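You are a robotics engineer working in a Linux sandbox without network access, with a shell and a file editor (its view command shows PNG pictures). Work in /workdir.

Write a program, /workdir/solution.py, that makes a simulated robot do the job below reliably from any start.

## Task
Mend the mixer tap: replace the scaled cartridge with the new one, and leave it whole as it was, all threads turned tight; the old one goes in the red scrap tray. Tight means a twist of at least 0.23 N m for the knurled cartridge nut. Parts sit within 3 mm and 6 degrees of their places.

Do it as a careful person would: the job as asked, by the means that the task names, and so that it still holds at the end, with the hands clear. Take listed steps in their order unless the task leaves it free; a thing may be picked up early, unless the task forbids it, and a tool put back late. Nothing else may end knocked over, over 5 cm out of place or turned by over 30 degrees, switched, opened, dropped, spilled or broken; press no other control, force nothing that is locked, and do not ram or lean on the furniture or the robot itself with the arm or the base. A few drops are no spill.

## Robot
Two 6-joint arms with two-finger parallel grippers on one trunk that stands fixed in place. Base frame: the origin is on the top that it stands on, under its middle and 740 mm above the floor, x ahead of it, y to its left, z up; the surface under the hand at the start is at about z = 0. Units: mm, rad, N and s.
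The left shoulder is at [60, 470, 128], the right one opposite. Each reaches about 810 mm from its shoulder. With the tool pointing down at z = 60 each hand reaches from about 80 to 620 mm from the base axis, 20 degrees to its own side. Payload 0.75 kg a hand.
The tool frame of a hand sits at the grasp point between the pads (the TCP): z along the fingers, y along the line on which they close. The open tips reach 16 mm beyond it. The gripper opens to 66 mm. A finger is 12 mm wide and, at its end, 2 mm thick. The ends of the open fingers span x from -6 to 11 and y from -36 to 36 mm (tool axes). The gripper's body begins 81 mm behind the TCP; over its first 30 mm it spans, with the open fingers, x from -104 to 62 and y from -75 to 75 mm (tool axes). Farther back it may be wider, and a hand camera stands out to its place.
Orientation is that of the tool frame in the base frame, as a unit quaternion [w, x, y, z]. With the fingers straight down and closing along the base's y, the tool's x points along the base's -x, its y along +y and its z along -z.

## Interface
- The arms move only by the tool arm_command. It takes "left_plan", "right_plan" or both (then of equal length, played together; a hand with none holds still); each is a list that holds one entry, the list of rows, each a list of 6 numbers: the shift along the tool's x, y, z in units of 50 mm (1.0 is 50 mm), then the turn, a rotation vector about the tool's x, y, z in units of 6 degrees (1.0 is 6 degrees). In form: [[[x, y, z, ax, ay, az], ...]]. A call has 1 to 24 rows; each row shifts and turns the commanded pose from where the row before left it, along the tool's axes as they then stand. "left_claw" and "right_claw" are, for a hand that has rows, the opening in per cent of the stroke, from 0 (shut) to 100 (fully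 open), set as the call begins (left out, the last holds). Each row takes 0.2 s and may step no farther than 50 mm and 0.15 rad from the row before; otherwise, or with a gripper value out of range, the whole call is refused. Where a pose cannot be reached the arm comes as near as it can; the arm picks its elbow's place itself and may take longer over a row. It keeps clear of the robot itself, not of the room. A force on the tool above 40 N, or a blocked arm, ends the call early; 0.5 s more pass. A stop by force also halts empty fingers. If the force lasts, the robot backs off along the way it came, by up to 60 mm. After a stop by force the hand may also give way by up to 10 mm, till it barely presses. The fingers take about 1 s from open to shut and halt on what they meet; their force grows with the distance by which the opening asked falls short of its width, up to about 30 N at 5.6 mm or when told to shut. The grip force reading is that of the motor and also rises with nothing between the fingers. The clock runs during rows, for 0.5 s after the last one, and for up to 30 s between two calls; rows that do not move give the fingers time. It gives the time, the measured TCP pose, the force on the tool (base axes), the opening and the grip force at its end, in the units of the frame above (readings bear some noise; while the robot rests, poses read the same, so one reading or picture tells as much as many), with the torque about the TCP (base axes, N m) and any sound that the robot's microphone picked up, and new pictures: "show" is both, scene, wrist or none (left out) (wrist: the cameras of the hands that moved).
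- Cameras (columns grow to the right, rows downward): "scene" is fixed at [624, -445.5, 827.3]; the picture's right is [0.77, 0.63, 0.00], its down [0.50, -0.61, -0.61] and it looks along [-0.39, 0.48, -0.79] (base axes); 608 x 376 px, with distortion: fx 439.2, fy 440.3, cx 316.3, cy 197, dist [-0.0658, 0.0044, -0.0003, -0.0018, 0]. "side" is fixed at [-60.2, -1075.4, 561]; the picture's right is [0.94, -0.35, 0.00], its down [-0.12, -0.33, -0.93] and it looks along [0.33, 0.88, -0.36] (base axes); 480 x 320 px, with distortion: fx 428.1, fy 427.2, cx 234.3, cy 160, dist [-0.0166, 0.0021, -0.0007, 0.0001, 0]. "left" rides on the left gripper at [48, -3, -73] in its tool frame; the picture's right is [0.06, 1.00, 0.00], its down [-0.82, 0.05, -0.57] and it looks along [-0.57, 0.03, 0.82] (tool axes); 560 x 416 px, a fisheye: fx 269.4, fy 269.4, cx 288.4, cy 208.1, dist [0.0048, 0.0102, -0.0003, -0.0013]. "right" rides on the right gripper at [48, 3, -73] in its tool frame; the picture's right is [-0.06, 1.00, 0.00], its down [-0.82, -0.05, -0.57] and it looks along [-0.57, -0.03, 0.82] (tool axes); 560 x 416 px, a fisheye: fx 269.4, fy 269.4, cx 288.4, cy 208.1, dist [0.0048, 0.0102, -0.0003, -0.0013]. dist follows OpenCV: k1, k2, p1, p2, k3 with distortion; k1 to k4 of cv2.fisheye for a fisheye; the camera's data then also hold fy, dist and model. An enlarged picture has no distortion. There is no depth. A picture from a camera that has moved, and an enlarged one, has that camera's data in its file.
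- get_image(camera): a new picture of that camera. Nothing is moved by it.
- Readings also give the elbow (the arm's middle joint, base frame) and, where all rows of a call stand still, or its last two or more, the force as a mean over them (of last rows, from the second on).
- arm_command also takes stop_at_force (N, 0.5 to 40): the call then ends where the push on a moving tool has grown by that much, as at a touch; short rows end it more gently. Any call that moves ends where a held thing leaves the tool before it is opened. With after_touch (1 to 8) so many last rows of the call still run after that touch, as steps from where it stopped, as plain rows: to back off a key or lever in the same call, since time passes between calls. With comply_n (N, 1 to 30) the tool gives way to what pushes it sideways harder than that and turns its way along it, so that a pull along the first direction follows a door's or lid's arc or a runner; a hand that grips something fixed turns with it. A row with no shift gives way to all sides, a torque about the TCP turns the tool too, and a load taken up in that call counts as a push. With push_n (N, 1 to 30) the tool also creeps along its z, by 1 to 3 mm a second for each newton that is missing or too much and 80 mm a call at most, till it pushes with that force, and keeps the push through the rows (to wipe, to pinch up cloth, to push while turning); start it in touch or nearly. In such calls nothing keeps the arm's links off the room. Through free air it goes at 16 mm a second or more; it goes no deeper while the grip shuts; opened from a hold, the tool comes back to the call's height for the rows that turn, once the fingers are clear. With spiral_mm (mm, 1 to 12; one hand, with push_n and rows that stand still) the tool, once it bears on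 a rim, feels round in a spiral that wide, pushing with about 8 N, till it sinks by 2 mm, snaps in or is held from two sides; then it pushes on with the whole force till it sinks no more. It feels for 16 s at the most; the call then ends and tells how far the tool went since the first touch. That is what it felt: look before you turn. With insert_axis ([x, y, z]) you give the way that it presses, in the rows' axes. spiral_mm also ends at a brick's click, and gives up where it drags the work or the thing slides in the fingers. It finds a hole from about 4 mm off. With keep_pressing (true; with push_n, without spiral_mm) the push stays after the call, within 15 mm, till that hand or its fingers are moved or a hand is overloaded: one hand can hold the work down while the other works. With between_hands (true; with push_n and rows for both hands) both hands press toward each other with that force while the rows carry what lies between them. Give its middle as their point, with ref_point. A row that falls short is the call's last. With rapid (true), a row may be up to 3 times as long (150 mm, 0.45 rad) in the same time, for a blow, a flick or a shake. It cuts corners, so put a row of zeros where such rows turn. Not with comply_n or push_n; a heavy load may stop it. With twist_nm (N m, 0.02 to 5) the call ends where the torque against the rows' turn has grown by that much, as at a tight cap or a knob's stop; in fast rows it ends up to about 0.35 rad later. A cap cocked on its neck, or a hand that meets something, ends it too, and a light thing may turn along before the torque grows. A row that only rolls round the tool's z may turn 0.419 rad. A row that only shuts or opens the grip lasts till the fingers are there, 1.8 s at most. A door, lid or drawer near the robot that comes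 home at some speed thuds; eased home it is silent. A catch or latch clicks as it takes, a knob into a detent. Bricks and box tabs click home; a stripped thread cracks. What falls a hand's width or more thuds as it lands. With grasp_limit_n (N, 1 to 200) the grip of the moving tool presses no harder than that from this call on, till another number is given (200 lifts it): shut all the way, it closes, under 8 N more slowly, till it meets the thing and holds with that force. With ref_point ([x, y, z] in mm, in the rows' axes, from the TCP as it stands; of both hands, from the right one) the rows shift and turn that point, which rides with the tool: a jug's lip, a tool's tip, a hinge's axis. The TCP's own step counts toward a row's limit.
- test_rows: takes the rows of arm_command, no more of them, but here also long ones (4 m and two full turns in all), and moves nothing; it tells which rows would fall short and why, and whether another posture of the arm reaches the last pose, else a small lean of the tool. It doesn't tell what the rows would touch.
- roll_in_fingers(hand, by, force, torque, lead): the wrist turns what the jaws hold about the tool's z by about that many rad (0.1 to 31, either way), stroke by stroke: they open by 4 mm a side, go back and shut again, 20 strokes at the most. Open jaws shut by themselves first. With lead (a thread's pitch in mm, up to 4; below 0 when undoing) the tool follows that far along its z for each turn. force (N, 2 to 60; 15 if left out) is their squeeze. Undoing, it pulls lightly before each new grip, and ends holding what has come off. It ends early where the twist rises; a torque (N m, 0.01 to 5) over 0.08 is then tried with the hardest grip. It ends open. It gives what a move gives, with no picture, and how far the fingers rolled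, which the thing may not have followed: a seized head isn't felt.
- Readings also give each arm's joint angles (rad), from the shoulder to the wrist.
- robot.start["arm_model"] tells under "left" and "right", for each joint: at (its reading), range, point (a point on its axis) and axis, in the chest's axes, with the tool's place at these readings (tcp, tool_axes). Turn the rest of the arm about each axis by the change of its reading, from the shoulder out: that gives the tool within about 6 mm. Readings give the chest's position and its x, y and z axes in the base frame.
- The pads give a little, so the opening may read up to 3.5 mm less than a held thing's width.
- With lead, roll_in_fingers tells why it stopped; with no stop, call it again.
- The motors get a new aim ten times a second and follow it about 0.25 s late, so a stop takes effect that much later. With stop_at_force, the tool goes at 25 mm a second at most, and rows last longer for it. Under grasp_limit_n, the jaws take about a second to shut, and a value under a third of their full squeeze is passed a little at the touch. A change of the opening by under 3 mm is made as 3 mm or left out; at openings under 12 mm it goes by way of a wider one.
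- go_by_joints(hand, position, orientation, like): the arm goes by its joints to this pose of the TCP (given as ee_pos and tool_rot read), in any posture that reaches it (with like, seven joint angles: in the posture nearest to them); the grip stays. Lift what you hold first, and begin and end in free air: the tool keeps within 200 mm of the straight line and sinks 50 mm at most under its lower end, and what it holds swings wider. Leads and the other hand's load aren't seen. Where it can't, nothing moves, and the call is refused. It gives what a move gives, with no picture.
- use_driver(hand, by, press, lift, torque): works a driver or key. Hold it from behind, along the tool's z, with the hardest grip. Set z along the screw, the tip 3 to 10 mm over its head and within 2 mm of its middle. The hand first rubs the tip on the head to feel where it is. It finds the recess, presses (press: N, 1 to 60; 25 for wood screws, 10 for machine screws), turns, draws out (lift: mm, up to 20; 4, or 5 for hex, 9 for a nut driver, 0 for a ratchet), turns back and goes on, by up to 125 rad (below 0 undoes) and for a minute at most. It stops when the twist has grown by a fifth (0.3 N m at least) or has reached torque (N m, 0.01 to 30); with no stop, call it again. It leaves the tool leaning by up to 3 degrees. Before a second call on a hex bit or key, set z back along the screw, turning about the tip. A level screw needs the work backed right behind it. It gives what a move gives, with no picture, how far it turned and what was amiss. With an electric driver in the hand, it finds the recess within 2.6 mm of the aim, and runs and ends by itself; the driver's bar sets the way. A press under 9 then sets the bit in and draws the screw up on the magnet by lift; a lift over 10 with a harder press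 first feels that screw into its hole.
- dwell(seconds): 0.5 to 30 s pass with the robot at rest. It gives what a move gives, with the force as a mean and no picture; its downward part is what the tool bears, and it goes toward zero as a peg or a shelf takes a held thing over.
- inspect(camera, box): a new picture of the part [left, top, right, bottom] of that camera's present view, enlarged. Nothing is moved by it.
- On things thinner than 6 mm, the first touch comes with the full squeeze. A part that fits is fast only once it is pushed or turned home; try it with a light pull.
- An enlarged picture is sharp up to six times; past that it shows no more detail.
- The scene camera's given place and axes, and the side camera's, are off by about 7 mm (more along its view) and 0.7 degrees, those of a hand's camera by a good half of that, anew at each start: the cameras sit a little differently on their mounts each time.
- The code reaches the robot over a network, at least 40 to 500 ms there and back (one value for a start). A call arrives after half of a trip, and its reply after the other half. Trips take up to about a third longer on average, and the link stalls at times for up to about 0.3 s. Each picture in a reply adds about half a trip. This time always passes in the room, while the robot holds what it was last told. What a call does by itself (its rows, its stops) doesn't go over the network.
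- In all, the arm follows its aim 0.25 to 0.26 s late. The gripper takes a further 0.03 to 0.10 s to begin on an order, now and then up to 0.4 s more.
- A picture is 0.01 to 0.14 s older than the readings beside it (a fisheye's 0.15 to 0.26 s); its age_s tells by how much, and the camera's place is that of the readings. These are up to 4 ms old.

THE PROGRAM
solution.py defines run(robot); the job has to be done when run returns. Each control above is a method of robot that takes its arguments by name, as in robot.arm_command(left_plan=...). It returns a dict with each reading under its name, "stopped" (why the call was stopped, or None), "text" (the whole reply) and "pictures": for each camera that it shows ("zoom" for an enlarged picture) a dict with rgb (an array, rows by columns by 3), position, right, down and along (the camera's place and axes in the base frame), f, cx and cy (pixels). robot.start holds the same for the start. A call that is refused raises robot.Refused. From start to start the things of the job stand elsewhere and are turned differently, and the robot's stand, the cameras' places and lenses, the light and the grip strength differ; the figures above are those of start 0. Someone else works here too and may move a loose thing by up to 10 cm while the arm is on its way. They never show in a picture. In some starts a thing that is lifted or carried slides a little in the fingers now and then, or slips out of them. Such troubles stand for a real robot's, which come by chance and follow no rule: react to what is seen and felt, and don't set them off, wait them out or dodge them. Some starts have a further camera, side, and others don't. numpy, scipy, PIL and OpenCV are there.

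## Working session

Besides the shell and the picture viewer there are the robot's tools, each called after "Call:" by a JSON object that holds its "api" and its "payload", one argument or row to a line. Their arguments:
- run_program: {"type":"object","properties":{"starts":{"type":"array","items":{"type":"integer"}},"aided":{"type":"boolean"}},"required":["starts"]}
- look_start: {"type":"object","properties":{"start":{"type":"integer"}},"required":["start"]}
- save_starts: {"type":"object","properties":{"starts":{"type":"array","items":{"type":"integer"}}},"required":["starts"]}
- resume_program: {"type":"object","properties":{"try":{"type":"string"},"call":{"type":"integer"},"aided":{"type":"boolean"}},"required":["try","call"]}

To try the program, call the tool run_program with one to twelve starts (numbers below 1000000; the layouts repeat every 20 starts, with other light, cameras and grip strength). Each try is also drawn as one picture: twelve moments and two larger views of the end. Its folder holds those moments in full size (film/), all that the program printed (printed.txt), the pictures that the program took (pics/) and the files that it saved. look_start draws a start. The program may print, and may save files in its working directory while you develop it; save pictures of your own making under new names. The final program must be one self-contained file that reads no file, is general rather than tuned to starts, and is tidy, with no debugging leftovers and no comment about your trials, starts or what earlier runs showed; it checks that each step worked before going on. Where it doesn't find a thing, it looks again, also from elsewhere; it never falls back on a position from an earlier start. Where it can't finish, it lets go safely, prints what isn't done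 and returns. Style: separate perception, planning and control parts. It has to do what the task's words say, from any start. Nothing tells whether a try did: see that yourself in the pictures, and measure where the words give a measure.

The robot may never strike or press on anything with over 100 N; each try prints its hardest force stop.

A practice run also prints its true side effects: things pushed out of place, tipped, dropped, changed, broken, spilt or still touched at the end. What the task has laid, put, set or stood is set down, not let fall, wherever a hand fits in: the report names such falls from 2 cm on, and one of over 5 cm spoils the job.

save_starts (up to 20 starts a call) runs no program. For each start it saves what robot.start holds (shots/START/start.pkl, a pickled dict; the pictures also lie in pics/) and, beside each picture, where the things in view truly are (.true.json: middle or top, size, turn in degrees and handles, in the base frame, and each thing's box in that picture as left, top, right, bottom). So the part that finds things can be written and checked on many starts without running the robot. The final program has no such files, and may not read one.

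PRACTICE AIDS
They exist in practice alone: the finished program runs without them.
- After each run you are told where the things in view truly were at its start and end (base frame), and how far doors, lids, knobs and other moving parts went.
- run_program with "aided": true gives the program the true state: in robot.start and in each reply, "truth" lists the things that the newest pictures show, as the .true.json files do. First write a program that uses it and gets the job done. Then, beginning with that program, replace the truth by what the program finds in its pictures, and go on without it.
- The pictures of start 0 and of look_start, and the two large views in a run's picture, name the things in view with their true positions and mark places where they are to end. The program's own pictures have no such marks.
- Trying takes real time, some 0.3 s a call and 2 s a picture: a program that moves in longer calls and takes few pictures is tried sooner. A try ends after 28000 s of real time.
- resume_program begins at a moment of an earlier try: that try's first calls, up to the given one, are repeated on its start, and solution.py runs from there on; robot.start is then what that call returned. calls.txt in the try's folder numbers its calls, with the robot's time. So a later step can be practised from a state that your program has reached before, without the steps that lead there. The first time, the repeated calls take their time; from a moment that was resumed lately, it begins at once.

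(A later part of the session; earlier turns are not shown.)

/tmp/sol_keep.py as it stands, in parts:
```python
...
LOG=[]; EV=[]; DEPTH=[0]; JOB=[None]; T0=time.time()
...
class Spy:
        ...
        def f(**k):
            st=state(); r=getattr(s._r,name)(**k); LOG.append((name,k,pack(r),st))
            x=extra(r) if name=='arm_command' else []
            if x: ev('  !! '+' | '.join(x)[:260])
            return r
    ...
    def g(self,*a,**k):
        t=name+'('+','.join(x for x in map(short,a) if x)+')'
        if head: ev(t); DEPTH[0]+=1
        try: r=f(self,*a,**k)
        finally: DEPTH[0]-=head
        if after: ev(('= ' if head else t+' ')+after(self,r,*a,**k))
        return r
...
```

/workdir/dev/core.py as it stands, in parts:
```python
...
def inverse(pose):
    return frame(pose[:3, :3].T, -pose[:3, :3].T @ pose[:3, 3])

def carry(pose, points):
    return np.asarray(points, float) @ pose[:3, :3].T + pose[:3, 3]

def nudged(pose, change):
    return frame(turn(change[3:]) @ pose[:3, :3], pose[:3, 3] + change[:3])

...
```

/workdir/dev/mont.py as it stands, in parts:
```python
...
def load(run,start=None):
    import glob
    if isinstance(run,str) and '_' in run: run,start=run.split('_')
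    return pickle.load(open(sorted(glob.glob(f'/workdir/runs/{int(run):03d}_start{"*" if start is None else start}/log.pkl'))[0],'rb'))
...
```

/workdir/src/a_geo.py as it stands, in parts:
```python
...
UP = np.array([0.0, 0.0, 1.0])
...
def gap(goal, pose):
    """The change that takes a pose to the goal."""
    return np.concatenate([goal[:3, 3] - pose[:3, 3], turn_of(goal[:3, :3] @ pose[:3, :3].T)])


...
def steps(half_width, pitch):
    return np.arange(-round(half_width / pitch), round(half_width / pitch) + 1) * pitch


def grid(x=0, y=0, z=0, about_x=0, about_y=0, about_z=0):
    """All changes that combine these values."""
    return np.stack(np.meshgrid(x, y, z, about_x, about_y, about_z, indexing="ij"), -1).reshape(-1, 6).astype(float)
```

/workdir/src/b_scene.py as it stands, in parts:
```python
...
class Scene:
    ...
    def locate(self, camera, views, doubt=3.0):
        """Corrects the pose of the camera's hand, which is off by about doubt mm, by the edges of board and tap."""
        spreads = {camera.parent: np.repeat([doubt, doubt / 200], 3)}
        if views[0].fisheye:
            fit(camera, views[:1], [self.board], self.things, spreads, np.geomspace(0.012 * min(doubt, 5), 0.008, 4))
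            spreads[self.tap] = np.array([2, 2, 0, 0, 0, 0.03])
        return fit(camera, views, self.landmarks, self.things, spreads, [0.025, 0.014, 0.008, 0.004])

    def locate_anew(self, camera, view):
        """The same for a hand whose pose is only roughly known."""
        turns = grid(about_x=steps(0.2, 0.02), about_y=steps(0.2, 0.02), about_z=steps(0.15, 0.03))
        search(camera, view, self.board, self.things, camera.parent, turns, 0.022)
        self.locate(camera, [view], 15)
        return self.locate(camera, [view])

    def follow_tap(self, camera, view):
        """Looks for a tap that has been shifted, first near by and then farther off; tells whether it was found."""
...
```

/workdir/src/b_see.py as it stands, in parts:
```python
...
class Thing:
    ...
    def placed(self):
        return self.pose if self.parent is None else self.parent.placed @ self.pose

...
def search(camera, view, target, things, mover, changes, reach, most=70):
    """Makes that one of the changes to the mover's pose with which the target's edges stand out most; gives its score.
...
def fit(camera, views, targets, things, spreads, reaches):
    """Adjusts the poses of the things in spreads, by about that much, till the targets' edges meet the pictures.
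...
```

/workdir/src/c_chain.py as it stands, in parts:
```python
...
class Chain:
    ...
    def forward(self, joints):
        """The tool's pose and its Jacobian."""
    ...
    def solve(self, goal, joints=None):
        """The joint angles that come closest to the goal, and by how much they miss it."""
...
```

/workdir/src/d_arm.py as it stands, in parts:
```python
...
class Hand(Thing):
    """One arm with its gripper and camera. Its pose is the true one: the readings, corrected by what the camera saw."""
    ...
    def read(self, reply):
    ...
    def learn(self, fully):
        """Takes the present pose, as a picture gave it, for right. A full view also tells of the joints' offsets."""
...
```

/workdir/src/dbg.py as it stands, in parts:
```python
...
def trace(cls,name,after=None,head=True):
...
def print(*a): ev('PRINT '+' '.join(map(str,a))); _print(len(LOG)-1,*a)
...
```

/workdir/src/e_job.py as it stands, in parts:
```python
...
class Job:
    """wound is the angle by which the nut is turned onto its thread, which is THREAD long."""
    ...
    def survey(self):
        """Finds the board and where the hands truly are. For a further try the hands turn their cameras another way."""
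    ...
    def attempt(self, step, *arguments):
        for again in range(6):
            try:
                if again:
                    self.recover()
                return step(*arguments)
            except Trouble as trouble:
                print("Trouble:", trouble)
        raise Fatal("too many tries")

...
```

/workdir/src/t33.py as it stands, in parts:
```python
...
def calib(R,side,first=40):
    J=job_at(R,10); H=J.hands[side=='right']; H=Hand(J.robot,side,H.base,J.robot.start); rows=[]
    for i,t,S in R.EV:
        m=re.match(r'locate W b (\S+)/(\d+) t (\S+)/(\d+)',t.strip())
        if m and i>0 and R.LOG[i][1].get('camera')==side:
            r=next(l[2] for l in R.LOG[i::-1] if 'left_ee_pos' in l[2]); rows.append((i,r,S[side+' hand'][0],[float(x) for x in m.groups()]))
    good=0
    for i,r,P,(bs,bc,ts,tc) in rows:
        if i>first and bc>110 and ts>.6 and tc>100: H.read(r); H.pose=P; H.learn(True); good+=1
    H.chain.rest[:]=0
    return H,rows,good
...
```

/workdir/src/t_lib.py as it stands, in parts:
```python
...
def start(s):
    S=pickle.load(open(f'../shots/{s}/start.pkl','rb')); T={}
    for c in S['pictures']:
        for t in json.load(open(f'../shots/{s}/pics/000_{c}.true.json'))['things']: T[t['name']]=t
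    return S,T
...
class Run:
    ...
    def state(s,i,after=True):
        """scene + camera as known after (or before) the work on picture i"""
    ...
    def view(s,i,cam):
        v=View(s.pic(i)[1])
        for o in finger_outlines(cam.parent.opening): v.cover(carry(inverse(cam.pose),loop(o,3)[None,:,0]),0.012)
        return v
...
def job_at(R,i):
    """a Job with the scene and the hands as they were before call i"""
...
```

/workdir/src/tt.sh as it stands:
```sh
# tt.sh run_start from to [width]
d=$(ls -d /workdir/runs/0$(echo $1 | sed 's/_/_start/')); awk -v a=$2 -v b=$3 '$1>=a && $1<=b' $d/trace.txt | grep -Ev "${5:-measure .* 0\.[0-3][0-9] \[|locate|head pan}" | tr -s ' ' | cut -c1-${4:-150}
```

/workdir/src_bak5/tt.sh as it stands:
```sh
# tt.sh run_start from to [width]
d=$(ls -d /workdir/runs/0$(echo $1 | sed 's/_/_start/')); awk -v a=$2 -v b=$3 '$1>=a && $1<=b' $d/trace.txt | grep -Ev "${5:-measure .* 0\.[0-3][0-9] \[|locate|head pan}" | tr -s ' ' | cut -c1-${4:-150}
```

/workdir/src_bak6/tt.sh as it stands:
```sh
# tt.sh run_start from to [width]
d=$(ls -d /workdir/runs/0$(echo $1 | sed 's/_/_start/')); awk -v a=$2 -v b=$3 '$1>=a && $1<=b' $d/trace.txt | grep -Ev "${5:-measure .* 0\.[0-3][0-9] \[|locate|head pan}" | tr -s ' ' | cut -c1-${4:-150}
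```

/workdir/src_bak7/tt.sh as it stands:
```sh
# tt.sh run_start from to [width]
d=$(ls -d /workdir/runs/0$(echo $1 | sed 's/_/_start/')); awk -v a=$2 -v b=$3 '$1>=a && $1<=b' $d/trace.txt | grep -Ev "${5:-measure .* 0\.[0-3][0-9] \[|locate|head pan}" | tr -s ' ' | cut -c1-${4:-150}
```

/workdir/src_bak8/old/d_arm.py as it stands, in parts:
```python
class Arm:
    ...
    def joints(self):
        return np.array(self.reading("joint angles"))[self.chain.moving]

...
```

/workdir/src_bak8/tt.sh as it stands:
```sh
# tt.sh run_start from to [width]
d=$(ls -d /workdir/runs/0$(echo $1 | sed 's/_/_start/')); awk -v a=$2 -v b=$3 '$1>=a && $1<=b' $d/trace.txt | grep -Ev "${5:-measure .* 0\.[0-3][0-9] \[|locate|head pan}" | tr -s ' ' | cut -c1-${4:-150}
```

View /workdir/v/a.png

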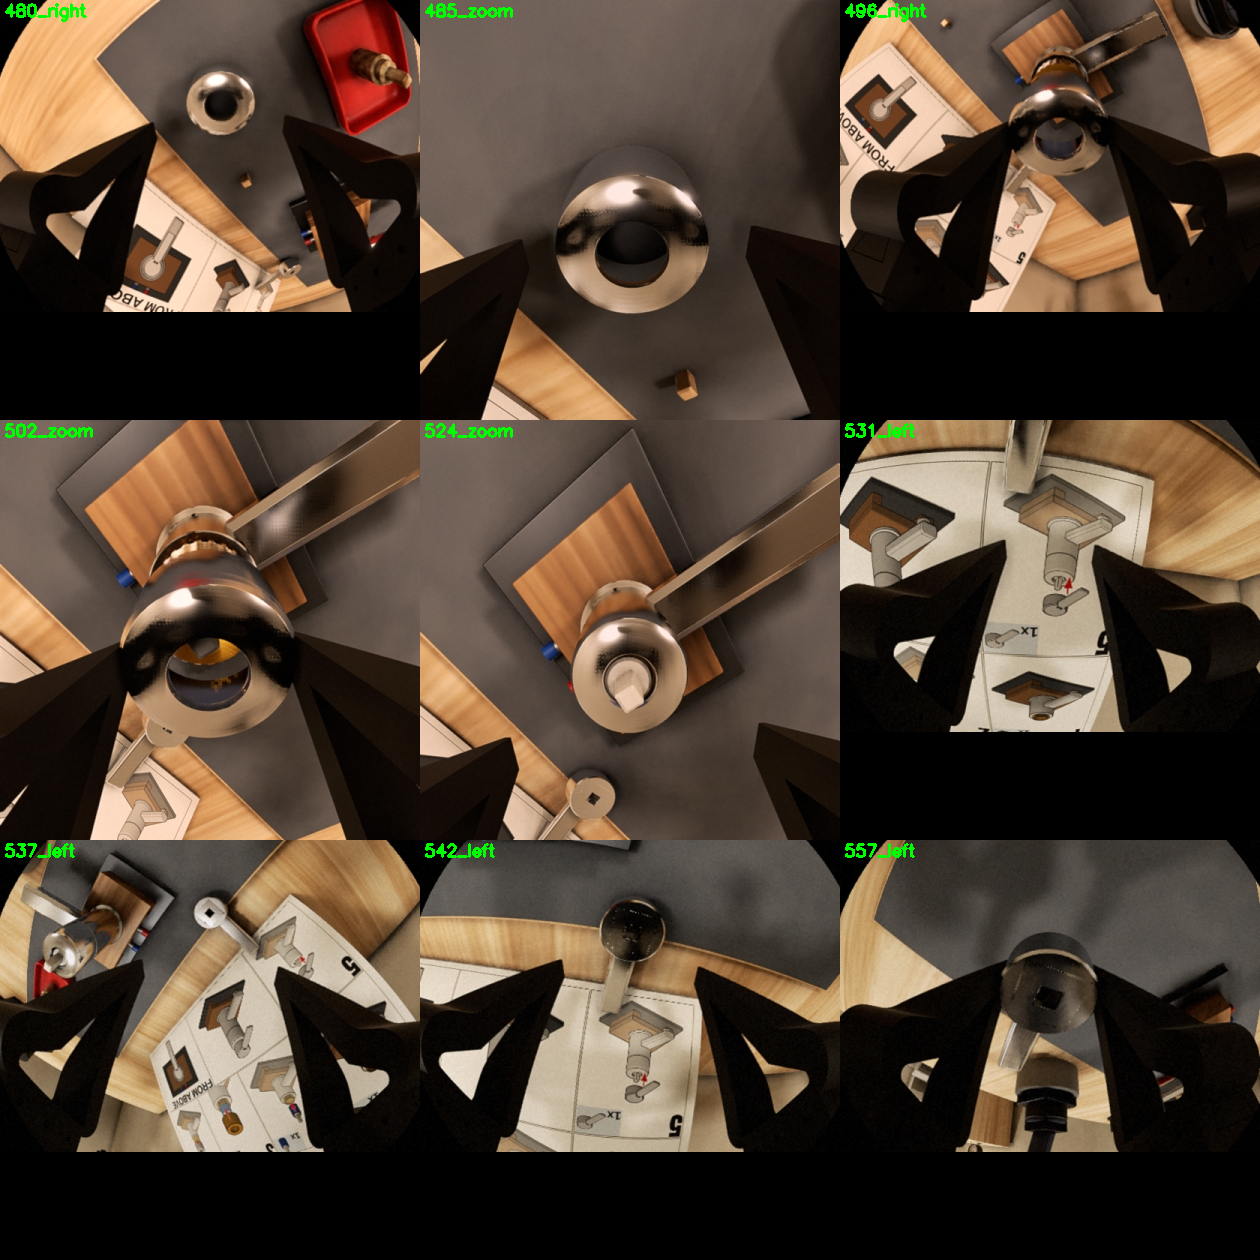

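```bash
cd /workdir; for d in runs/059_* runs/060_* runs/061_* runs/062_*; do [ -f $d/printed.txt ] && echo "$(basename $d): $(grep -v 'mended' $d/printed.txt | cut -c1-70 | tr '\n' '|' | sed 's/Trouble: //g' | cut -c1-260)"; done; cd src; python3 - <<'E'
from t_lib import *
for s in range(20):
    S,T=start(s); tap=np.array(T['grey work board']['centre'])+[10,0,-11]; L=T.get('tap leaflet')
    if s==0: print(list(T))
    print(s,tap[:2],None if L is None else (np.array(L['centre'])-tap,L['yaw'],L['size']))
E
```

```text
059_start156: 
059_start157: 
059_start158: the new cartridge has moved|
059_start159: the new cartridge does not sit in its place|
059_start160: 
059_start161: 
059_start162: the nut is not where it was|
059_start163: 
059_start164: 
059_start165: 
059_start166: the lever does not come free|
059_start167: 
060_start168: the nut is not where it was|the lever slipped out of the fingers|
060_start169: 
060_start170: 
060_start171: the lever does not come free|the lever slipped out of the fingers|the lever is not where it was|the fingers were held up on their way round the lever|the fingers were held up on their way round the lever|
060_start172: 
060_start173: 
060_start174: 
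060_start175: the cover is not where it was|
060_start176: the lever slipped out of the fingers|the lever is not where it was|the left hand has no free way to its goal|the lever does not sit in its place|
060_start177: the nut is not where it was|
060_start178: the lever is not where it was|the cover is not where it was|the nut is not where its thread would have it|the old cartridge is not where it was|the old cartridge is not where it was|the old cartridge is not where it was|the old cartridge is not where it was|th
060_start179: 
062_start171: calls 518 pics 87 clock 1001.8 real 1623 cpu 50|
062_start176: 391 the cover is not where it was|calls 510 pics 91 clock 747.5 real 1284 cpu 55|
062_start178: 21 the lever is not where it was|30 the lever is not where it was|255 the new cartridge has moved|calls 533 pics 100 clock 821.2 real 1388 cpu 66|
['new cartridge', 'cartridge cover', 'mixer lever', 'mixer scrap', 'red scrap tray', 'basin mixer tap', 'grey work board', 'tap leaflet']
0 [370. -20.] (array([269.,  14., 133.]), -90.0, [420.0, 193.0, 265.0])
1 [320.  30.] (array([259., -40., 133.]), -90.0, [420.0, 193.0, 265.0])
2 [370. -20.] (array([242.,  18., 133.]), -90.0, [420.0, 193.0, 265.0])
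3 [270.  30.] (array([253., -42., 133.]), -89.0, [420.0, 193.0, 265.0])
4 [270. -20.] (array([ 245., -126.,  133.]), -91.0, [420.0, 193.0, 265.0])
5 [320.  30.] (array([254., -46., 133.]), -87.0, [420.0, 193.0, 265.0])
6 [320.  30.] (array([267., -82., 133.]), -87.0, [420.0, 193.0, 265.0])
7 [320.  30.] (array([254.,  22., 133.]), -93.0, [420.0, 193.0, 265.0])
8 [370.  30.] (array([276., -14., 133.]), -89.0, [420.0, 193.0, 265.0])
9 [370.  30.] (array([256.,  13., 133.]), -94.0, [420.0, 193.0, 265.0])
10 [320. -20.] (array([263., -43., 133.]), -90.0, [420.0, 193.0, 265.0])
11 [220. -20.] (array([267.,  -7., 133.]), -87.0, [420.0, 193.0, 265.0])
12 [320.  30.] (array([258.,  -6., 133.]), -89.0, [420.0, 193.0, 265.0])
13 [320.  30.] (array([261.,   8., 133.]), -90.0, [420.0, 193.0, 265.0])
14 [220. -20.] (array([261.,  41., 133.]), -91.0, [420.0, 193.0, 265.0])
15 [320.  30.] (array([265.,  19., 133.]), -92.0, [420.0, 193.0, 265.0])
16 [320.  30.] (array([271.,   2., 133.]), -90.0, [420.0, 193.0, 265.0])
17 [320.  80.] (array([278.,  31., 133.]), -91.0, [420.0, 193.0, 265.0])
18 [220. -20.] (array([263., -31., 133.]), -90.0, [420.0, 193.0, 265.0])
19 [370. -20.] (array([263., -16., 133.]), -91.0, [420.0, 193.0, 265.0])
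```

```bash
cd /workdir/src; ls ../runs/*/log.pkl | wc -l; ls ../runs/*/log.pkl | cut -d/ -f3 | cut -d_ -f1 | uniq -c | tr '\n' ' '; echo; grep -c follow_tap ../runs/0[56]*/trace.txt | grep -v ':0' | tr '\n' ' '; sh tt.sh 62_178 0 60 170 'measure .* 0\.[0-2][0-9] \[|head pan' | head -90; python3 t33.py 62_178 80
```

```text
206
      1 004       1 006       1 007       1 008       1 009       1 010       2 011       2 012       1 013       1 014       1 015       1 016       1 017       1 018       1 019       1 022       4 023       4 024       3 025       4 026       8 027       4 028      10 029       3 030       4 031      10 032       9 033       4 034       9 035      11 039       4 043      12 044       3 045       3 047       3 048       6 049       7 050       4 051      12 052       4 053       4 054      12 055       8 056       4 057      12 058       3 062 
../runs/050_start110/trace.txt:3 ../runs/050_start115/trace.txt:6 ../runs/050_start116/trace.txt:2 ../runs/051_start107/trace.txt:1 ../runs/051_start113/trace.txt:1 ../runs/051_start115/trace.txt:6 ../runs/052_start120/trace.txt:1 ../runs/052_start121/trace.txt:2 ../runs/052_start122/trace.txt:1 ../runs/052_start124/trace.txt:1 ../runs/052_start125/trace.txt:1 ../runs/052_start127/trace.txt:2 ../runs/052_start128/trace.txt:1 ../runs/052_start130/trace.txt:3 ../runs/053_start115/trace.txt:3 ../runs/053_start121/trace.txt:2 ../runs/053_start122/trace.txt:1 ../runs/054_start128/trace.txt:1 ../runs/055_start136/trace.txt:1 ../runs/055_start140/trace.txt:2 ../runs/055_start141/trace.txt:2 ../runs/055_start142/trace.txt:2 ../runs/056_start120/trace.txt:1 ../runs/056_start129/trace.txt:1 ../runs/056_start140/trace.txt:6 ../runs/056_start141/trace.txt:2 ../runs/057_start140/trace.txt:5 ../runs/058_start150/trace.txt:2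 ../runs/058_start152/trace.txt:1 ../runs/058_start153/trace.txt:1 ../runs/058_start155/trace.txt:2 ../runs/062_start171/trace.txt:1 ../runs/062_start178/trace.txt:3 0 survey()
0 locate W b 0.99/76 t 0.00/0 d[ 3.7 2.1 -1.1 1.1 -0. 0.6] tap [0. 0.] 0.0
0 locate W b 0.99/76 t 0.00/0 d[ 0.1 0. -0. 0. 0. -0. ] tap [0. 0.] 0.0
0 locate W b 0.99/145 t 0.89/197 d[ 8.9 -3.2 0. -0.8 0.6 -0.9] tap [1.1 0.1] -0.1
0 locate W b 0.99/145 t 0.88/195 d[ 0. 0. -0. -0. 0. -0.] tap [1.2 0.1] -0.1
0 locate W b 0.91/67 t 0.00/0 d[ 6.9 -0.4 1.1 0.5 -0.5 -0.5] tap [0. 0.] 0.0
0 locate W b 0.91/67 t 0.00/0 d[ 0.2 -0. 0. 0. 0. 0. ] tap [0. 0.] 0.0
0 locate W b 0.99/145 t 0.89/197 d[-0.7 9.2 0. -1.9 -0.5 -1.7] tap [1.1 0. ] -0.1
0 locate W b 0.99/145 t 0.88/195 d[ 0. 0. 0. -0. 0. -0.] tap [1.2 0.1] -0.1
0 locate W b 0.81/89 t 0.00/0 d[ 2.8 -1.4 0.5 -0.7 -1.1 0.2] tap [0. 0.] 0.0
0 locate W b 0.82/90 t 0.00/0 d[ 0. -0.1 0. -0. 0. 0. ] tap [0. 0.] 0.0
0 locate W b 0.94/136 t 0.44/100 d[ 13.7 5.4 -10. -0.3 1.8 -1. ] tap [-1.3 -0.1] 0.4
0 locate W b 0.94/136 t 0.43/100 d[ 0.3 -0.1 0.1 0. 0.1 0. ] tap [-1.3 -0.1] 0.4
0 locate W b 0.99/74 t 0.00/0 d[-4.2 1. -0.3 0.7 -0.5 1.4] tap [0. 0.] 0.0
0 locate W b 0.99/74 t 0.00/0 d[-0.1 -0. 0. -0. -0. 0. ] tap [0. 0.] 0.0
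0 locate W b 0.99/145 t 0.89/197 d[ 0.1 -2.4 0.1 -0.8 -0.5 -0.2] tap [1.1 0.1] -0.1
0 locate W b 0.99/145 t 0.88/195 d[ 0. 0. -0. -0. 0. -0.] tap [1.2 0.1] -0.1
0 seek(left hand,scrap tray)
2 locate W b 0.99/74 t 0.00/0 d[-0.3 -0. 0. -0. -0. -0. ] tap [0. 0.] 0.0
2 seek(right hand,scrap tray)
4 locate W b 0.99/145 t 0.88/195 d[-0.2 -0.2 -0. -0. -0.1 0. ] tap [ 1.1 -0.1] -0.1
6 travel(right hand,[ -0. -0. 200.],66) miss [1.1 0.6 3.1 0.8 0. 0.2] q [1.23 0.44 1.05 0.01 1.66 0.09]
6 seek(right hand,scrap tray)
8 locate W b 1.00/128 t 0.85/170 d[ 2.1 1.8 0.3 -0.1 -0.2 0.2] tap [-0.1 -0.7] 0.5
9 travel(right hand,[ -60. -100. 200.],66) miss [-1.9 0.4 -0.8 -0.5 0.1 -0.1] q [1.29 0.01 1.65 0.02 1.47 0.08]
9 seek(right hand,scrap tray)
11 locate W b 0.99/163 t 0.67/148 d[-1.3 0.4 -0.2 -0.1 0. -0. ] tap [-0.1 -0.5] -0.1
12 measure scrap tray 0.76 [ -64.7 -205.1 9. ] y0 t0.0 d[0.3 0.9 0. 0. 0. 0.1]
12 measure scrap tray 0.69 [ -77.7 -192.2 9. ] y90 t0.0 d[-0.7 -0.2 0. 0. 0. -1.6]
12 measure scrap tray 0.69 [ -77.8 -192.1 9. ] y-90 t0.0 d[-0.8 -0.1 0. 0. 0. 1.7]
12 recognise(camera,scrap tray) [ -39. -168. 25.] True
12 seek(right hand,new cartridge)
14 locate W b 1.00/164 t 0.68/151 d[-0.1 0.1 -0.1 0. -0. 0. ] tap [-0.2 -0.4] 0.0
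15 measure new cartridge 0.98 [-49.6 116.3 9. ] y-12 t0.0 d[ 0.4 0.3 0. 0. 0. -0.3]
15 measure new cartridge 0.98 [-49.6 116.3 9. ] y-4 t0.0 d[ 0.4 0.3 0. 0. 0. -3.7]
15 measure new cartridge 0.97 [-49.6 116.3 9. ] y-5 t0.0 d[0.4 0.3 0. 0. 0. 0.9]
15 measure new cartridge 0.37 [-92.4 151.8 21.5] y-11 t90.0 d[0. 0. 0. 0. 0. 0.]
15 measure new cartridge 0.37 [-91.7 154.6 21.5] y-17 t90.0 d[0. 0. 0. 0. 0. 0.]
15 measure new cartridge 0.44 [ -1.8 150.9 21.5] y-166 t90.0 d[0. 0. 0. 0. 0. 0.]
15 recognise(camera,new cartridge) [-54. 114. 25.] True
15 move(lever)
15 pick(lever)
15 approach(left hand,lever,w39 z[ 0.2 -0.1 -1. ])
18 travel(left hand,[ 0.5 -0.7 208. ],64) miss [-0.9 -0.6 1.8 -0.4 0.7 -0.2] q [ 1.34 0.53 0.89 -0.29 1.53 0.86]
21 locate W b 0.27/47 t 0.13/45 d[-0.8 0.6 0.8 -0.7 0.7 -0.6] tap [-0.9 -0.8] 0.5
21 locate W b 1.00/107 t 0.27/37 d[15.1 -1.7 12.7 2.3 4. 0.6] tap [-0.1 -1. ] 0.2
21 locate W b 1.00/106 t 0.24/33 d[ 0.7 0.8 -0.8 -0.2 0. -0.1] tap [ 1. -1.] 1.1
21 follow_tap(camera)
21 measure tap 0.49 [ 1. 11. 0.] y1 t0.0 d[0. 0. 0. 0. 0. 0.]
21 measure tap 0.40 [28.5 8.1 0. ] y-5 t0.0 d[0. 0. 0. 0. 0. 0.]
21 = [ 1. -1. 0.] y1 t0.0
21 PRINT Trouble: the lever is not where it was
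21 recover()
22 set_fingers(66) -> 66.0 at [ 16.9 -1.4 219.3]
22 seek_on_tap(left hand,lever)
23 travel(left hand,[ 1. -1. 215.]) miss [-0.3 2.3 1.2 -0.4 0.2 -0.2] q [ 1.29 0.4 1.13 -0.07 1.26 0.06]
26 locate W b 0.72/151 t 0.32/96 d[-0.2 -0.8 -2.1 -0.2 -0.6 -0.8] tap [ 0.9 -0.9] 1.3
26 follow_tap(camera)
26 measure tap 0.35 [10.9 -6.9 0. ] y1 t0.0 d[0. 0. 0. 0. 0. 0.]
26 measure tap 0.35 [10. -7. 0.] y30 t0.0 d[0. 0. 0. 0. 0. 0.]
26 = [ 0.9 -0.9 0. ] y1 t0.0
26 measure lever 0.46 [ 0.9 -0.9 152. ] y1 t16.2 d[0. 0. 0. 0. 0. 0.]
26 measure lever 0.54 [ 0.5 7.7 142.2] y1 t7.0 d[-0.1 8.5 -9.8 4.7 -2. 0. ]
26 measure lever 0.46 [ 0.9 -0.9 152. ] y1 t16.2 d[0. 0. 0. 0. 0. 0.]
26 measure lever 0.37 [ 0.9 -0.9 152. ] y1 t11.5 d[0. 0. 0. 0. 0. 0.]
26 measure lever 0.38 [ 0.9 -0.9 152. ] y1 t0.0 d[0. 0. 0. 0. 0. 0.]
26 measure lever 0.40 [ 0.9 -0.9 152. ] y1 t11.5 d[0. 0. 0. 0. 0. 0.]
26 measure lever 0.31 [ 0.9 -0.9 152. ] y1 t16.2 d[0. 0. 0. 0. 0. 0.]
26 measure lever 0.38 [ 0.9 -0.9 152. ] y1 t11.5 d[0. 0. 0. 0. 0. 0.]
26 measure lever 0.30 [ 0.9 -0.9 152. ] y1 t16.2 d[0. 0. 0. 0. 0. 0.]
26 move(lever)
26 pick(lever)
26 approach(left hand,lever,w39 z[ 0. 0. -1.])
27 travel(left hand,[ 2.7 10.3 204.7],64) miss [ 0.8 -0.9 -0.4 0. -0.1 0.7] q [ 1.28 0.52 0.92 -0.05 1.58 1.33]
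30 locate W b 0.95/127 t 0.29/90 d[-2.7 -2. -3.5 -0. -0.6 0. ] tap [-1.5 -1.8] -0.5
30 follow_tap(camera)
30 measure tap 0.63 [-0.3 6.6 0. ] y-1 t0.0 d[ 1.2 0.4 0. 0. 0. -0.4]
30 = [-0.3 6.6 0. ] y-1 t0.0
30 locate W b 0.99/132 t 0.79/260 d[ 2. -2.4 0.3 0.2 0.5 0.2] tap [-0.7 5.2] -0.2
30 PRINT Trouble: the lever is not where it was
30 recover()
31 set_fingers(66) -> 66.0 at [ 2.2 6.4 202.5]
31 seek_on_tap(left hand,lever)
32 travel(left hand,[ -0.7 5.2 215. ]) miss [-1.5 0.9 0.8 0.3 0.1 -0.6] q [ 1.28 0.34 1.2 -0.06 1.24 0.06]
35 locate W b 0.83/182 t 0.80/222 d[ 2.1 -5.8 2.1 0.6 0.4 0.3] tap [0.2 2.3] -0.1
35 measure lever 0.49 [ 0.2 2.3 152. ] y-0 t16.2 d[0. 0. 0. 0. 0. 0.]
35 measure lever 0.77 [ 0.4 2.2 145.5] y0 t0.5 d[ 0.1 -0.2 -6.5 11. -0.1 0.7]
35 measure lever 0.38 [ 0.2 2.3 152. ] y-0 t16.2 d[0. 0. 0. 0. 0. 0.]
35 measure lever 0.37 [ 0.2 2.3 152. ] y-0 t11.5 d[0. 0. 0. 0. 0. 0.]
35 measure lever 0.77 [ 0.2 2.4 145.7] y0 t0.2 d[-0. 0. -6.3 -0.2 0.1 0.5]
left 6 offsets [-1.03 -0.23 -0.48  3.19  1.39 -3.29] base shift [ 3.74  3.82 -0.04]
   0 0 est-true [ 3.55  3.62 -4.5  -1.8   1.25  0.41] true-read [-0.5  -1.07  4.17 -3.18  0.55 -2.9 ]
   2 [0.99, 74.0, 0.0, 0.0] est-true [ 3.21  3.58 -4.47 -1.82  1.23  0.39] true-read [-0.5  -1.07  4.17 -3.18  0.55 -2.9 ]
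   21 [0.27, 47.0, 0.13, 45.0] est-true [-16.03  12.42  -7.98  -0.57   3.03  -0.39] true-read [ 1.61  7.84  1.24  0.81  2.88 -2.25]
   21 [1.0, 107.0, 0.27, 37.0] est-true [-0.93 10.74  4.76 -0.5   0.14  0.1 ] true-read [ 1.61  7.84  1.24  0.81  2.88 -2.25]
   21 [1.0, 106.0, 0.24, 33.0] est-true [-0.21 11.53  3.98 -0.67  0.19 -0.01] true-read [ 1.61  7.84  1.24  0.81  2.88 -2.25]
   26 [0.72, 151.0, 0.32, 96.0] est-true [-1.24 12.99  1.39 -0.8  -0.05 -0.25] true-read [ 1.82  6.99  3.1   0.2   2.22 -2.14]
   30 [0.95, 127.0, 0.29, 90.0] est-true [-3.55  9.54 -1.08 -0.77 -0.9  -0.24] true-read [ 0.9   6.97  3.92 -0.11  2.88 -2.62]
   30 [0.99, 132.0, 0.79, 260.0] est-true [-1.54  6.88 -0.45 -0.53 -0.41 -0.11] true-read [ 0.9   6.97  3.92 -0.11  2.88 -2.62]
   35 [0.83, 182.0, 0.8, 222.0] est-true [0.15 2.67 0.62 0.06 0.14 0.18] true-read [ 1.62  6.85  3.21  0.12  2.19 -2.12]
   40 [0.99, 189.0, 0.81, 452.0] est-true [ 0.32  0.34 -0.49  0.53  0.04  0.14] true-read [ 1.14  6.68  6.77 -1.19  2.7  -3.03]
   58 [0.99, 144.0, 0.0, 0.0] est-true [-1.04  0.52 -2.4   0.68  0.37 -0.2 ] true-read [ 0.76  1.23  6.12 -2.24  2.3  -1.06]
   75 [0.98, 200.0, 0.84, 375.0] est-true [-0.31 -0.2  -0.22  0.17 -0.07  0.2 ] true-read [ 0.96  6.88  4.25 -0.22  2.78 -2.65]
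right 17 offsets [ 1.16 -0.56  0.99 -1.34 -0.25 -3.75] base shift [7.48 1.03 0.49]
   0 0 est-true [-0.08 -1.27  0.62  0.16  0.38  0.03] true-read [ 3.    1.05 -0.58 -0.95 -0.82  4.54]
   4 [0.99, 145.0, 0.88, 195.0] est-true [-0.25 -1.47  0.59  0.14  0.33  0.04] true-read [ 3.    1.05 -0.58 -0.95 -0.82  4.54]
   8 [1.0, 128.0, 0.85, 170.0] est-true [-0.32 -0.66  0.23 -0.09  0.2   0.15] true-read [ 1.79 -0.05 -0.   -0.6  -1.17  4.79]
   11 [0.99, 163.0, 0.67, 148.0] est-true [-1.57  0.74  0.96 -0.19  0.23  0.08] true-read [ 3.87 -1.93 -1.23 -0.51 -1.29  5.01]
   14 [1.0, 164.0, 0.68, 151.0] est-true [-1.66  0.89  0.88 -0.16  0.22  0.1 ] true-read [ 3.88 -1.93 -1.23 -0.51 -1.29  5.01]
```

```bash
cd /workdir/src; cat > t34.py <<'E'
# calibrations of all logged runs: spread of the joints' offsets
from t33 import *
from multiprocessing import Pool
def one(d):
    n=d.split('/')[-1].replace('start','').lstrip('0')
    try:
        R=Run(n); out=[]
        for side in('left','right'):
            J=job_at(R,10); H=Hand(J.robot,side,J.hands[0].base,J.robot.start); rows=[]
            for i,t,S in R.EV:
                m=re.match(r'locate W b (\S+)/(\d+) t (\S+)/(\d+)',t.strip())
                if m and i>0 and R.LOG[i][1].get('camera')==side:
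                    r=next(l[2] for l in R.LOG[i::-1] if 'left_ee_pos' in l[2]); H.read(r)
                    pose,jac=H.nominal.forward(H.joints)
                    rows.append((i,[float(x) for x in m.groups()],jac,gap(S[side+' hand'][0],pose),H.joints.copy()))
            out.append((n,side,rows))
        return out
    except Exception as e: return []
ds=[d[:-8] for d in sorted(glob.glob('/workdir/runs/0[456]*/log.pkl'))]
res=[o for r in Pool(2).map(one,ds) for o in r]
pickle.dump(res,open('/workdir/v/cal.pkl','wb')); print(len(res))
E
time python3 t34.py; python3 - <<'E'
import pickle,numpy as np
np.set_printoptions(precision=2,suppress=True,linewidth=200)
res=pickle.load(open('/workdir/v/cal.pkl','rb')); X=[];RES=[];seen=set();G=[]
w=np.repeat([1,250.],3)
for n,side,rows in res:
    good=[r for r in rows if r[1][0]>.9 and r[1][1]>120 and r[0]>30]
    key=(n.split('_')[1],side)
    if len(good)<8 or key in seen: continue
    seen.add(key)
    A=np.vstack([np.c_[r[2],np.eye(6,3)]*w[:,None] for r in good]); b=np.concatenate([r[3]*w for r in good])
    x=np.linalg.solve(A.T@A+np.diag(np.r_[np.full(6,.05),np.full(3,10)]**-2),A.T@b); X.append(x); RES+=list((b-A@x).reshape(-1,6)/w); G+=[r[3] for r in good]
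X=np.array(X); print(len(X)); k=np.r_[np.full(6,57.3),1,1,1]
print('mean',X.mean(0)*k); print('sd',X.std(0)*k); print('max',np.abs(X).max(0)*k); print(np.corrcoef(X.T))
print('res sd',np.std(RES,0)*[1,1,1,57,57,57]); print('gap mean',np.mean(G,0)*[1,1,1,57,57,57],'sd',np.std(G,0)*[1,1,1,57,57,57])
E
```

```text
202
65
mean [ 0.1  -0.05 -0.01  0.21 -0.55  0.28 -0.57  0.29  0.48]
sd [0.72 0.31 0.52 1.91 1.78 2.77 6.43 2.28 1.92]
max [ 2.52  0.78  1.25  4.23  3.69  6.14 13.24  6.22  5.34]
[[ 1.    0.11  0.22 -0.9  -0.26  0.15  0.02 -0.1  -0.03]
 [ 0.11  1.   -0.64 -0.32 -0.1  -0.01 -0.36  0.23  0.14]
 [ 0.22 -0.64  1.   -0.02 -0.03  0.05  0.4  -0.16  0.52]
 [-0.9  -0.32 -0.02  1.    0.21 -0.11  0.13  0.18  0.07]
 [-0.26 -0.1  -0.03  0.21  1.   -0.05  0.85  0.14 -0.03]
 [ 0.15 -0.01  0.05 -0.11 -0.05  1.    0.04  0.12  0.07]
 [ 0.02 -0.36  0.4   0.13  0.85  0.04  1.    0.16  0.17]
 [-0.1   0.23 -0.16  0.18  0.14  0.12  0.16  1.    0.21]
 [-0.03  0.14  0.52  0.07 -0.03  0.07  0.17  0.21  1.  ]]
res sd [0.5  0.78 0.36 0.18 0.18 0.09]
gap mean [-0.87 -0.97  0.65 -0.24 -0.08 -0.26] sd [3.22 6.03 1.62 1.75 1.97 2.77]
real	0m13.540s
user	0m20.055s
sys	0m3.282s
```

```bash
cd /workdir/src; sed -i 's/H.joints.copy()))/H.joints.copy(),pose))/' t34.py; python3 t34.py; cat > t35.py <<'E'
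import pickle,numpy as np
np.set_printoptions(precision=2,suppress=True,linewidth=200)
res=pickle.load(open('/workdir/v/cal.pkl','rb')); w=np.repeat([1,250.],3); D=[];seen=set()
def slope(r): return np.c_[r[2],np.eye(6,3),np.kron(np.eye(2),r[5][:3,:3])]*w[:,None]
for n,side,rows in res:
    good=[r for r in rows if r[1][0]>.9 and r[1][1]>120 and r[0]>30]; key=(n.split('_')[1],side)
    if len(good)<8 or key in seen: continue
    seen.add(key); D.append((np.vstack([slope(r) for r in good]),np.concatenate([r[3]*w for r in good])))
k=np.r_[np.full(6,57.3),np.ones(6),np.full(3,57.3)]
# EM for the prior's diagonal
sd=np.r_[np.full(6,.02),np.full(6,5),np.full(3,.02)]; s2=1
for it in range(300):
    S=0;r2=0;N=0;X=[]
    for A,b in D:
        C=np.linalg.inv(A.T@A/s2+np.diag(sd**-2)); x=C@A.T@b/s2; S=S+x**2+np.diag(C); r2+=((b-A@x)**2).sum()+np.trace(A@C@A.T); N+=len(b); X.append(x)
    sd=np.sqrt(S/len(D)); s2=r2/N
print('sd',sd*k,'noise',s2**.5); X=np.array(X); print('mean',X.mean(0)*k); print('max',np.abs(X).max(0)*k); print(np.corrcoef(X.T))
E
python3 t35.py
```

```text
202
sd [0.65 0.23 0.32 1.91 1.88 2.25 6.36 2.03 0.72 0.28 0.15 1.42 0.17 0.16 1.62] noise 0.5275260291545348
mean [-0.01 -0.02 -0.06  0.19 -0.51  0.11 -1.44 -0.05 -0.01  0.02  0.03 -0.51  0.03 -0.05  0.1 ]
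max [ 1.64  0.63  1.01  4.15  3.6   3.98 13.81  4.78  1.12  0.83  0.27  2.33  0.37  0.39  2.07]
[[ 1.    0.43  0.08 -0.97 -0.24  0.12 -0.17 -0.23  0.09 -0.   -0.13  0.19  0.03  0.23  0.05]
 [ 0.43  1.   -0.47 -0.5  -0.18 -0.07 -0.29  0.03  0.23 -0.01 -0.08 -0.    0.1  -0.15  0.32]
 [ 0.08 -0.47  1.    0.05 -0.03  0.11  0.22 -0.04  0.22  0.04 -0.01 -0.56 -0.23  0.33 -0.1 ]
 [-0.97 -0.5   0.05  1.    0.21 -0.1   0.19  0.23 -0.05  0.    0.11 -0.24 -0.04 -0.17 -0.07]
 [-0.24 -0.18 -0.03  0.21  1.   -0.03  0.95  0.33  0.07 -0.05 -0.1   0.14 -0.22 -0.15  0.04]
 [ 0.12 -0.07  0.11 -0.1  -0.03  1.    0.02  0.09  0.25  0.16  0.17 -0.01  0.04 -0.16 -0.41]
 [-0.17 -0.29  0.22  0.19  0.95  0.02  1.    0.33  0.17 -0.03 -0.12 -0.01 -0.25 -0.03  0.02]
 [-0.23  0.03 -0.04  0.23  0.33  0.09  0.33  1.    0.39 -0.01  0.17 -0.09  0.09 -0.13  0.14]
 [ 0.09  0.23  0.22 -0.05  0.07  0.25  0.17  0.39  1.    0.13 -0.08 -0.4   0.1  -0.12  0.1 ]
 [-0.   -0.01  0.04  0.   -0.05  0.16 -0.03 -0.01  0.13  1.   -0.15 -0.18  0.06 -0.    0.33]
 [-0.13 -0.08 -0.01  0.11 -0.1   0.17 -0.12  0.17 -0.08 -0.15  1.    0.07  0.11 -0.06 -0.37]
 [ 0.19 -0.   -0.56 -0.24  0.14 -0.01 -0.01 -0.09 -0.4  -0.18  0.07  1.   -0.04 -0.16 -0.2 ]
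 [ 0.03  0.1  -0.23 -0.04 -0.22  0.04 -0.25  0.09  0.1   0.06  0.11 -0.04  1.    0.12 -0.05]
 [ 0.23 -0.15  0.33 -0.17 -0.15 -0.16 -0.03 -0.13 -0.12 -0.   -0.06 -0.16  0.12  1.    0.11]
 [ 0.05  0.32 -0.1  -0.07  0.04 -0.41  0.02  0.14  0.1   0.33 -0.37 -0.2  -0.05  0.11  1.  ]]
```

```bash
cd /workdir/src; cat > t36.py <<'E'
# cache of surveys of logged runs
from t_lib import *
from multiprocessing import Pool
def startof(R):
    S=dict(R.LOG[0][2]); S['pictures']={c:dict(p,rgb=cv2.imdecode(p['rgb'],1)) for c,p in S['pictures'].items()}; return S
class Robot: Refused=RuntimeError
def one(n):
    try:
        R=Run(n); r=Robot(); r.start=startof(R); j=Job(r); j.survey()
        return n,(j.hands[0].base,[(h.pose,h.camera.pose) for h in j.hands])
    except Exception as e: return n,None
if __name__=='__main__':
    res=pickle.load(open('/workdir/v/cal.pkl','rb')); N={n.split('_')[1]:n for n,_,rows in res if len(rows)>3 and int(n.split('_')[0])>=43}
    out=dict(Pool(2).map(one,list(N.values()))); pickle.dump({k:v for k,v in out.items() if v},open('/workdir/v/surv.pkl','wb')); print(len(out),sum(v is None for v in out.values()))
E
time python3 t36.py
```

```text
65 0
real	3m14.802s
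user	5m45.368s
sys	0m13.687s
```

```bash
cd /workdir/src; cat > t37.py <<'E'
# first prediction errors under different priors
from t36 import *
res=pickle.load(open('/workdir/v/cal.pkl','rb')); SV=pickle.load(open('/workdir/v/surv.pkl','rb')); C=[]
for n,side,rows in res:
    if n not in SV: continue
    good=[r for r in rows if r[1][0]>.9 and r[1][1]>110 and r[1][2]>.6 and r[1][3]>100 and r[0]>14]
    if not good: continue
    R=Run(n); rb=Robot(); rb.start=startof(R); base,P=SV[n]; g=good[0]
    C.append((n,side,rb,base,P[side=='right'][0],g[4],nudged(g[5],g[3])))
def test(sd,w=(1,250),fully=True):
    E=[]
    for n,side,rb,base,P,q,T in C:
        H=Hand(rb,side,base,rb.start); H.normal=np.diag(np.array(sd,float)**-2); H.pose=P; H.learn(fully)
        E.append(gap(T,H.chain.forward(q)[0]))
    E=np.array(E); t=np.linalg.norm(E[:,:3],axis=1); r=57.3*np.linalg.norm(E[:,3:],axis=1)
    print(np.array(sd[:6])*57.3,sd[6:],fully,'mm',np.percentile(t,[50,90,98,100]),'deg',np.percentile(r,[50,90,100]),[C[i][:2] for i in np.argsort(-t)[:2]])
print(len(C))
test([.03]*6+[15]*3); test([.03]*6+[15]*3,fully=False)
for a in([.015,.005,.007,.035,.035,.045,15,15,15],[.015,.005,.007,.035,.035,.045,10,10,3],[.015,.008,.008,.035,.035,.045,10,10,5],[.01,.01,.01,.035,.035,.035,10,10,10],[.01,.005,.005,.04,.04,.04,10,10,10],[.007,.004,.005,.04,.04,.04,12,8,3]): test(a)
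E
python3 t37.py
```

```text
109
[1.72 1.72 1.72 1.72 1.72 1.72] [15, 15, 15] True mm [ 3.07  6.49 10.27 15.6 ] deg [0.4  1.   2.93] [('62_178', 'left'), ('58_152', 'right')]
[1.72 1.72 1.72 1.72 1.72 1.72] [15, 15, 15] False mm [ 2.99  6.89 10.43 11.17] deg [0.91 1.58 4.77] [('50_117', 'left'), ('62_178', 'left')]
[0.86 0.29 0.4  2.01 2.01 2.58] [15, 15, 15] True mm [ 2.53  5.1   9.44 13.91] deg [0.41 0.84 2.96] [('62_178', 'left'), ('58_152', 'right')]
[0.86 0.29 0.4  2.01 2.01 2.58] [10, 10, 3] True mm [ 2.45  5.2   9.79 11.82] deg [0.41 0.81 2.95] [('58_152', 'right'), ('62_178', 'left')]
[0.86 0.46 0.46 2.01 2.01 2.58] [10, 10, 5] True mm [ 2.46  5.14  9.71 11.84] deg [0.41 0.81 2.95] [('58_152', 'right'), ('62_178', 'left')]
[0.57 0.57 0.57 2.01 2.01 2.01] [10, 10, 10] True mm [ 2.45  4.98  9.39 13.93] deg [0.41 0.87 2.95] [('62_178', 'left'), ('58_152', 'right')]
[0.57 0.29 0.29 2.29 2.29 2.29] [10, 10, 10] True mm [ 2.58  5.16  9.68 13.52] deg [0.42 0.91 2.96] [('62_178', 'left'), ('58_152', 'right')]
[0.4  0.23 0.29 2.29 2.29 2.29] [12, 8, 3] True mm [ 2.59  5.38  9.48 13.7 ] deg [0.44 0.93 2.94] [('62_178', 'left'), ('58_152', 'right')]
```

```bash
cd /workdir/src; cp -r /workdir/src /workdir/src_bak8b 2>/dev/null; cat > t38.py <<'E'
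# stress test of the localisation: t38.py variant n mm deg [tapmove]
from t_lib import *
from multiprocessing import Pool
import re
def old(scene,camera,views):
    found=scene.locate(camera,views,3)
    if found[scene.board][0]<0.6: found=scene.locate_anew(camera,views[0])
    share,count=found[scene.tap]
    if share<0.6 and count>100*share and scene.follow_tap(camera,views[0]): found=scene.locate(camera,views)
    return found
def new(scene,camera,views): return scene.take_bearings(camera,views)
def cases():
    C=[]
    for d in sorted(glob.glob('/workdir/runs/05[58]*/trace.txt')+glob.glob('/workdir/runs/062*/trace.txt')):
        n=d.split('/')[-2].replace('start','').lstrip('0'); seen={}
        for l in open(d):
            m=re.match(r'(\d+)\s+locate W b (\S+)/(\d+) t (\S+)/(\d+)',l)
            if m and int(m[1])>(40 if '178' in n else 0): seen[int(m[1])]=[float(x) for x in m.groups()[1:]]
        C+=[(n,i,f) for i,f in seen.items() if f[0]>.85 and f[2]>.62 and f[3]>70]
    return C
CACHE={}
def one(a):
    k,(n,i,f)=a
    if n not in CACHE: CACHE.clear(); CACHE[n]=Run(n)
    R=CACHE[n]; z=R.LOG[i][0]=='inspect'; w=i-z; sc,cam=R.state(w); views=[R.view(j,cam) for j in range(w,i+1)]
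    rng=np.random.default_rng(k); H=cam.parent; T=H.pose; tap=sc.tap.pose
    H.pose=nudged(T,rng.normal(size=6)*np.repeat([float(sys.argv[3]),np.radians(float(sys.argv[4]))],3))
    if len(sys.argv)>5: sc.tap.pose=nudged(tap,rng.normal(size=6)*float(sys.argv[5])*np.array([1,1,0,0,0,.01]))
    t=time.process_time(); found=globals()[sys.argv[1]](sc,cam,views)
    top=[0,0,130]; rel=np.linalg.norm(carry(inverse(H.pose)@sc.tap.pose,top)-carry(inverse(T)@tap,top))
    return rel,np.linalg.norm(gap(H.pose,T)[:3]),57.3*np.linalg.norm(gap(H.pose,T)[3:]),np.linalg.norm(gap(sc.tap.pose,tap)[:3]),time.process_time()-t,*found[sc.board],*found[sc.tap]
if __name__=='__main__':
    C=cases(); I=sorted(np.random.default_rng(0).choice(len(C),int(sys.argv[2]),replace=False)); A=np.array(Pool(2).map(one,[(i,C[i]) for i in I]))
    print(sys.argv[1:],len(C),'rel>3: %d hand>5: %d tap>4: %d'%((A[:,0]>3).sum(),(A[:,1]>5).sum(),(A[:,3]>4).sum()),'median',np.median(A,0)[:5],'cpu max',A[:,4].max())
    for j in np.argsort(-A[:,0])[:8]:
        if A[j,0]>3: print('  ',I[j],C[I[j]],A[j])
E
time python3 t38.py old 120 8 2
```

```text
['old', '120', '8', '2'] 668 rel>3: 26 hand>5: 39 tap>4: 19 median [0.46 1.51 0.19 0.94 0.54] cpu max 2.5022607059999977
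   401 ('58_148', 72, [0.95, 157.0, 0.92, 237.0]) [34.07 17.22  5.41  2.    2.06  0.69 92.    0.45 68.  ]
   654 ('62_178', 255, [0.94, 87.0, 0.94, 111.0]) [33.4  12.87 15.7   0.98  1.65  0.49 43.    0.27 42.  ]
   156 ('55_138', 73, [1.0, 157.0, 0.87, 259.0]) [ 30.15   7.49   2.12  25.43   0.5    0.81 102.     0.61 138.  ]
   430 ('58_149', 124, [0.92, 76.0, 0.83, 476.0]) [28.81 29.96 10.84  1.3   2.5   0.55 59.    0.1  33.  ]
   324 ('58_145', 110, [0.98, 146.0, 0.82, 489.0]) [ 24.79  24.96   4.47   0.14   1.76   0.69 108.     0.15  82.  ]
   34 ('55_133', 147, [0.99, 202.0, 0.93, 448.0]) [ 24.6   24.75   2.06   1.79   1.67   0.62 140.     0.22 113.  ]
   225 ('55_140', 398, [0.99, 134.0, 0.86, 353.0]) [20.64 21.03  0.32  0.65  1.71  0.71 95.    0.12 51.  ]
   465 ('58_150', 361, [0.98, 127.0, 0.84, 512.0]) [ 19.63  19.57   3.89   0.56   1.72   0.62  98.     0.26 161.  ]
real	0m49.214s
user	1m28.752s
sys	0m3.104s
```

```bash
cd /workdir/src; cat > t39.py <<'E'
import t38; from t38 import *
def total(sc,found): return found[sc.board][1]+found[sc.tap][1]
def misses(found,thing,least): share,count=found[thing]; return share<least and count>100*share
def by_tap(self,camera,view):
    hand=camera.parent; mm=1/np.linalg.norm(self.tap.pose[:3,3]+60*UP-camera.placed[:3,3])
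    search(camera,view,self.tap,self.things,hand,grid(steps(26,2),steps(26,2),steps(18,6)),1.5*mm)
    fit(camera,[view],[self.tap],self.things,{hand:np.repeat([5,0.02],3)},[0.02,0.012,0.008])
    fit(camera,[view],[self.board,self.tap],self.things,{hand:np.repeat([8,0.04],3)},np.geomspace(0.06,0.008,5))
    return self.locate(camera,[view])
def v1(sc,camera,views):
    hand=camera.parent; start=(hand.pose,sc.tap.pose); found=sc.locate(camera,views,3)
    def bad(f): return f[sc.board][0]<0.75 or misses(f,sc.tap,0.6)
    if bad(found):
        tries=[(total(sc,found)+10,hand.pose,sc.tap.pose,found)]
        hand.pose,sc.tap.pose=start
        f=sc.locate_anew(camera,views[0]); f=sc.locate(camera,views); tries.append((total(sc,f),hand.pose,sc.tap.pose,f))
        if bad(f):
            for hand.pose in (hand.pose,start[0]):
                sc.tap.pose=start[1]; by_tap(sc,camera,views[0]); f=sc.locate(camera,views); tries.append((total(sc,f),hand.pose,sc.tap.pose,f))
                if not bad(f): break
        _,hand.pose,sc.tap.pose,found=max(tries,key=lambda e:e[0])
    if misses(found,sc.tap,0.6) and sc.follow_tap(camera,views[0]): found=sc.locate(camera,views)
    return found
t38.v1=v1
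if __name__=='__main__': exec(open('t38.py').read().split("if __name__=='__main__':")[1].replace('\n    ','\n'))
E
time python3 t39.py v1 120 8 2
```

```text
['v1', '120', '8', '2'] 668 rel>3: 2 hand>5: 4 tap>4: 0 median [0.04 0.41 0.04 0.32 0.68] cpu max 2.3739716360000003
   469 ('58_150', 465, [0.95, 87.0, 0.9, 95.0]) [ 7.16 10.36  2.42  1.36  0.1   0.76 69.    0.83 86.  ]
   539 ('58_153', 467, [0.98, 131.0, 0.87, 183.0]) [  6.86   6.6    0.27   1.06   0.68   0.97 129.     0.6  124.  ]
real	0m51.014s
user	1m27.975s
sys	0m2.112s
```

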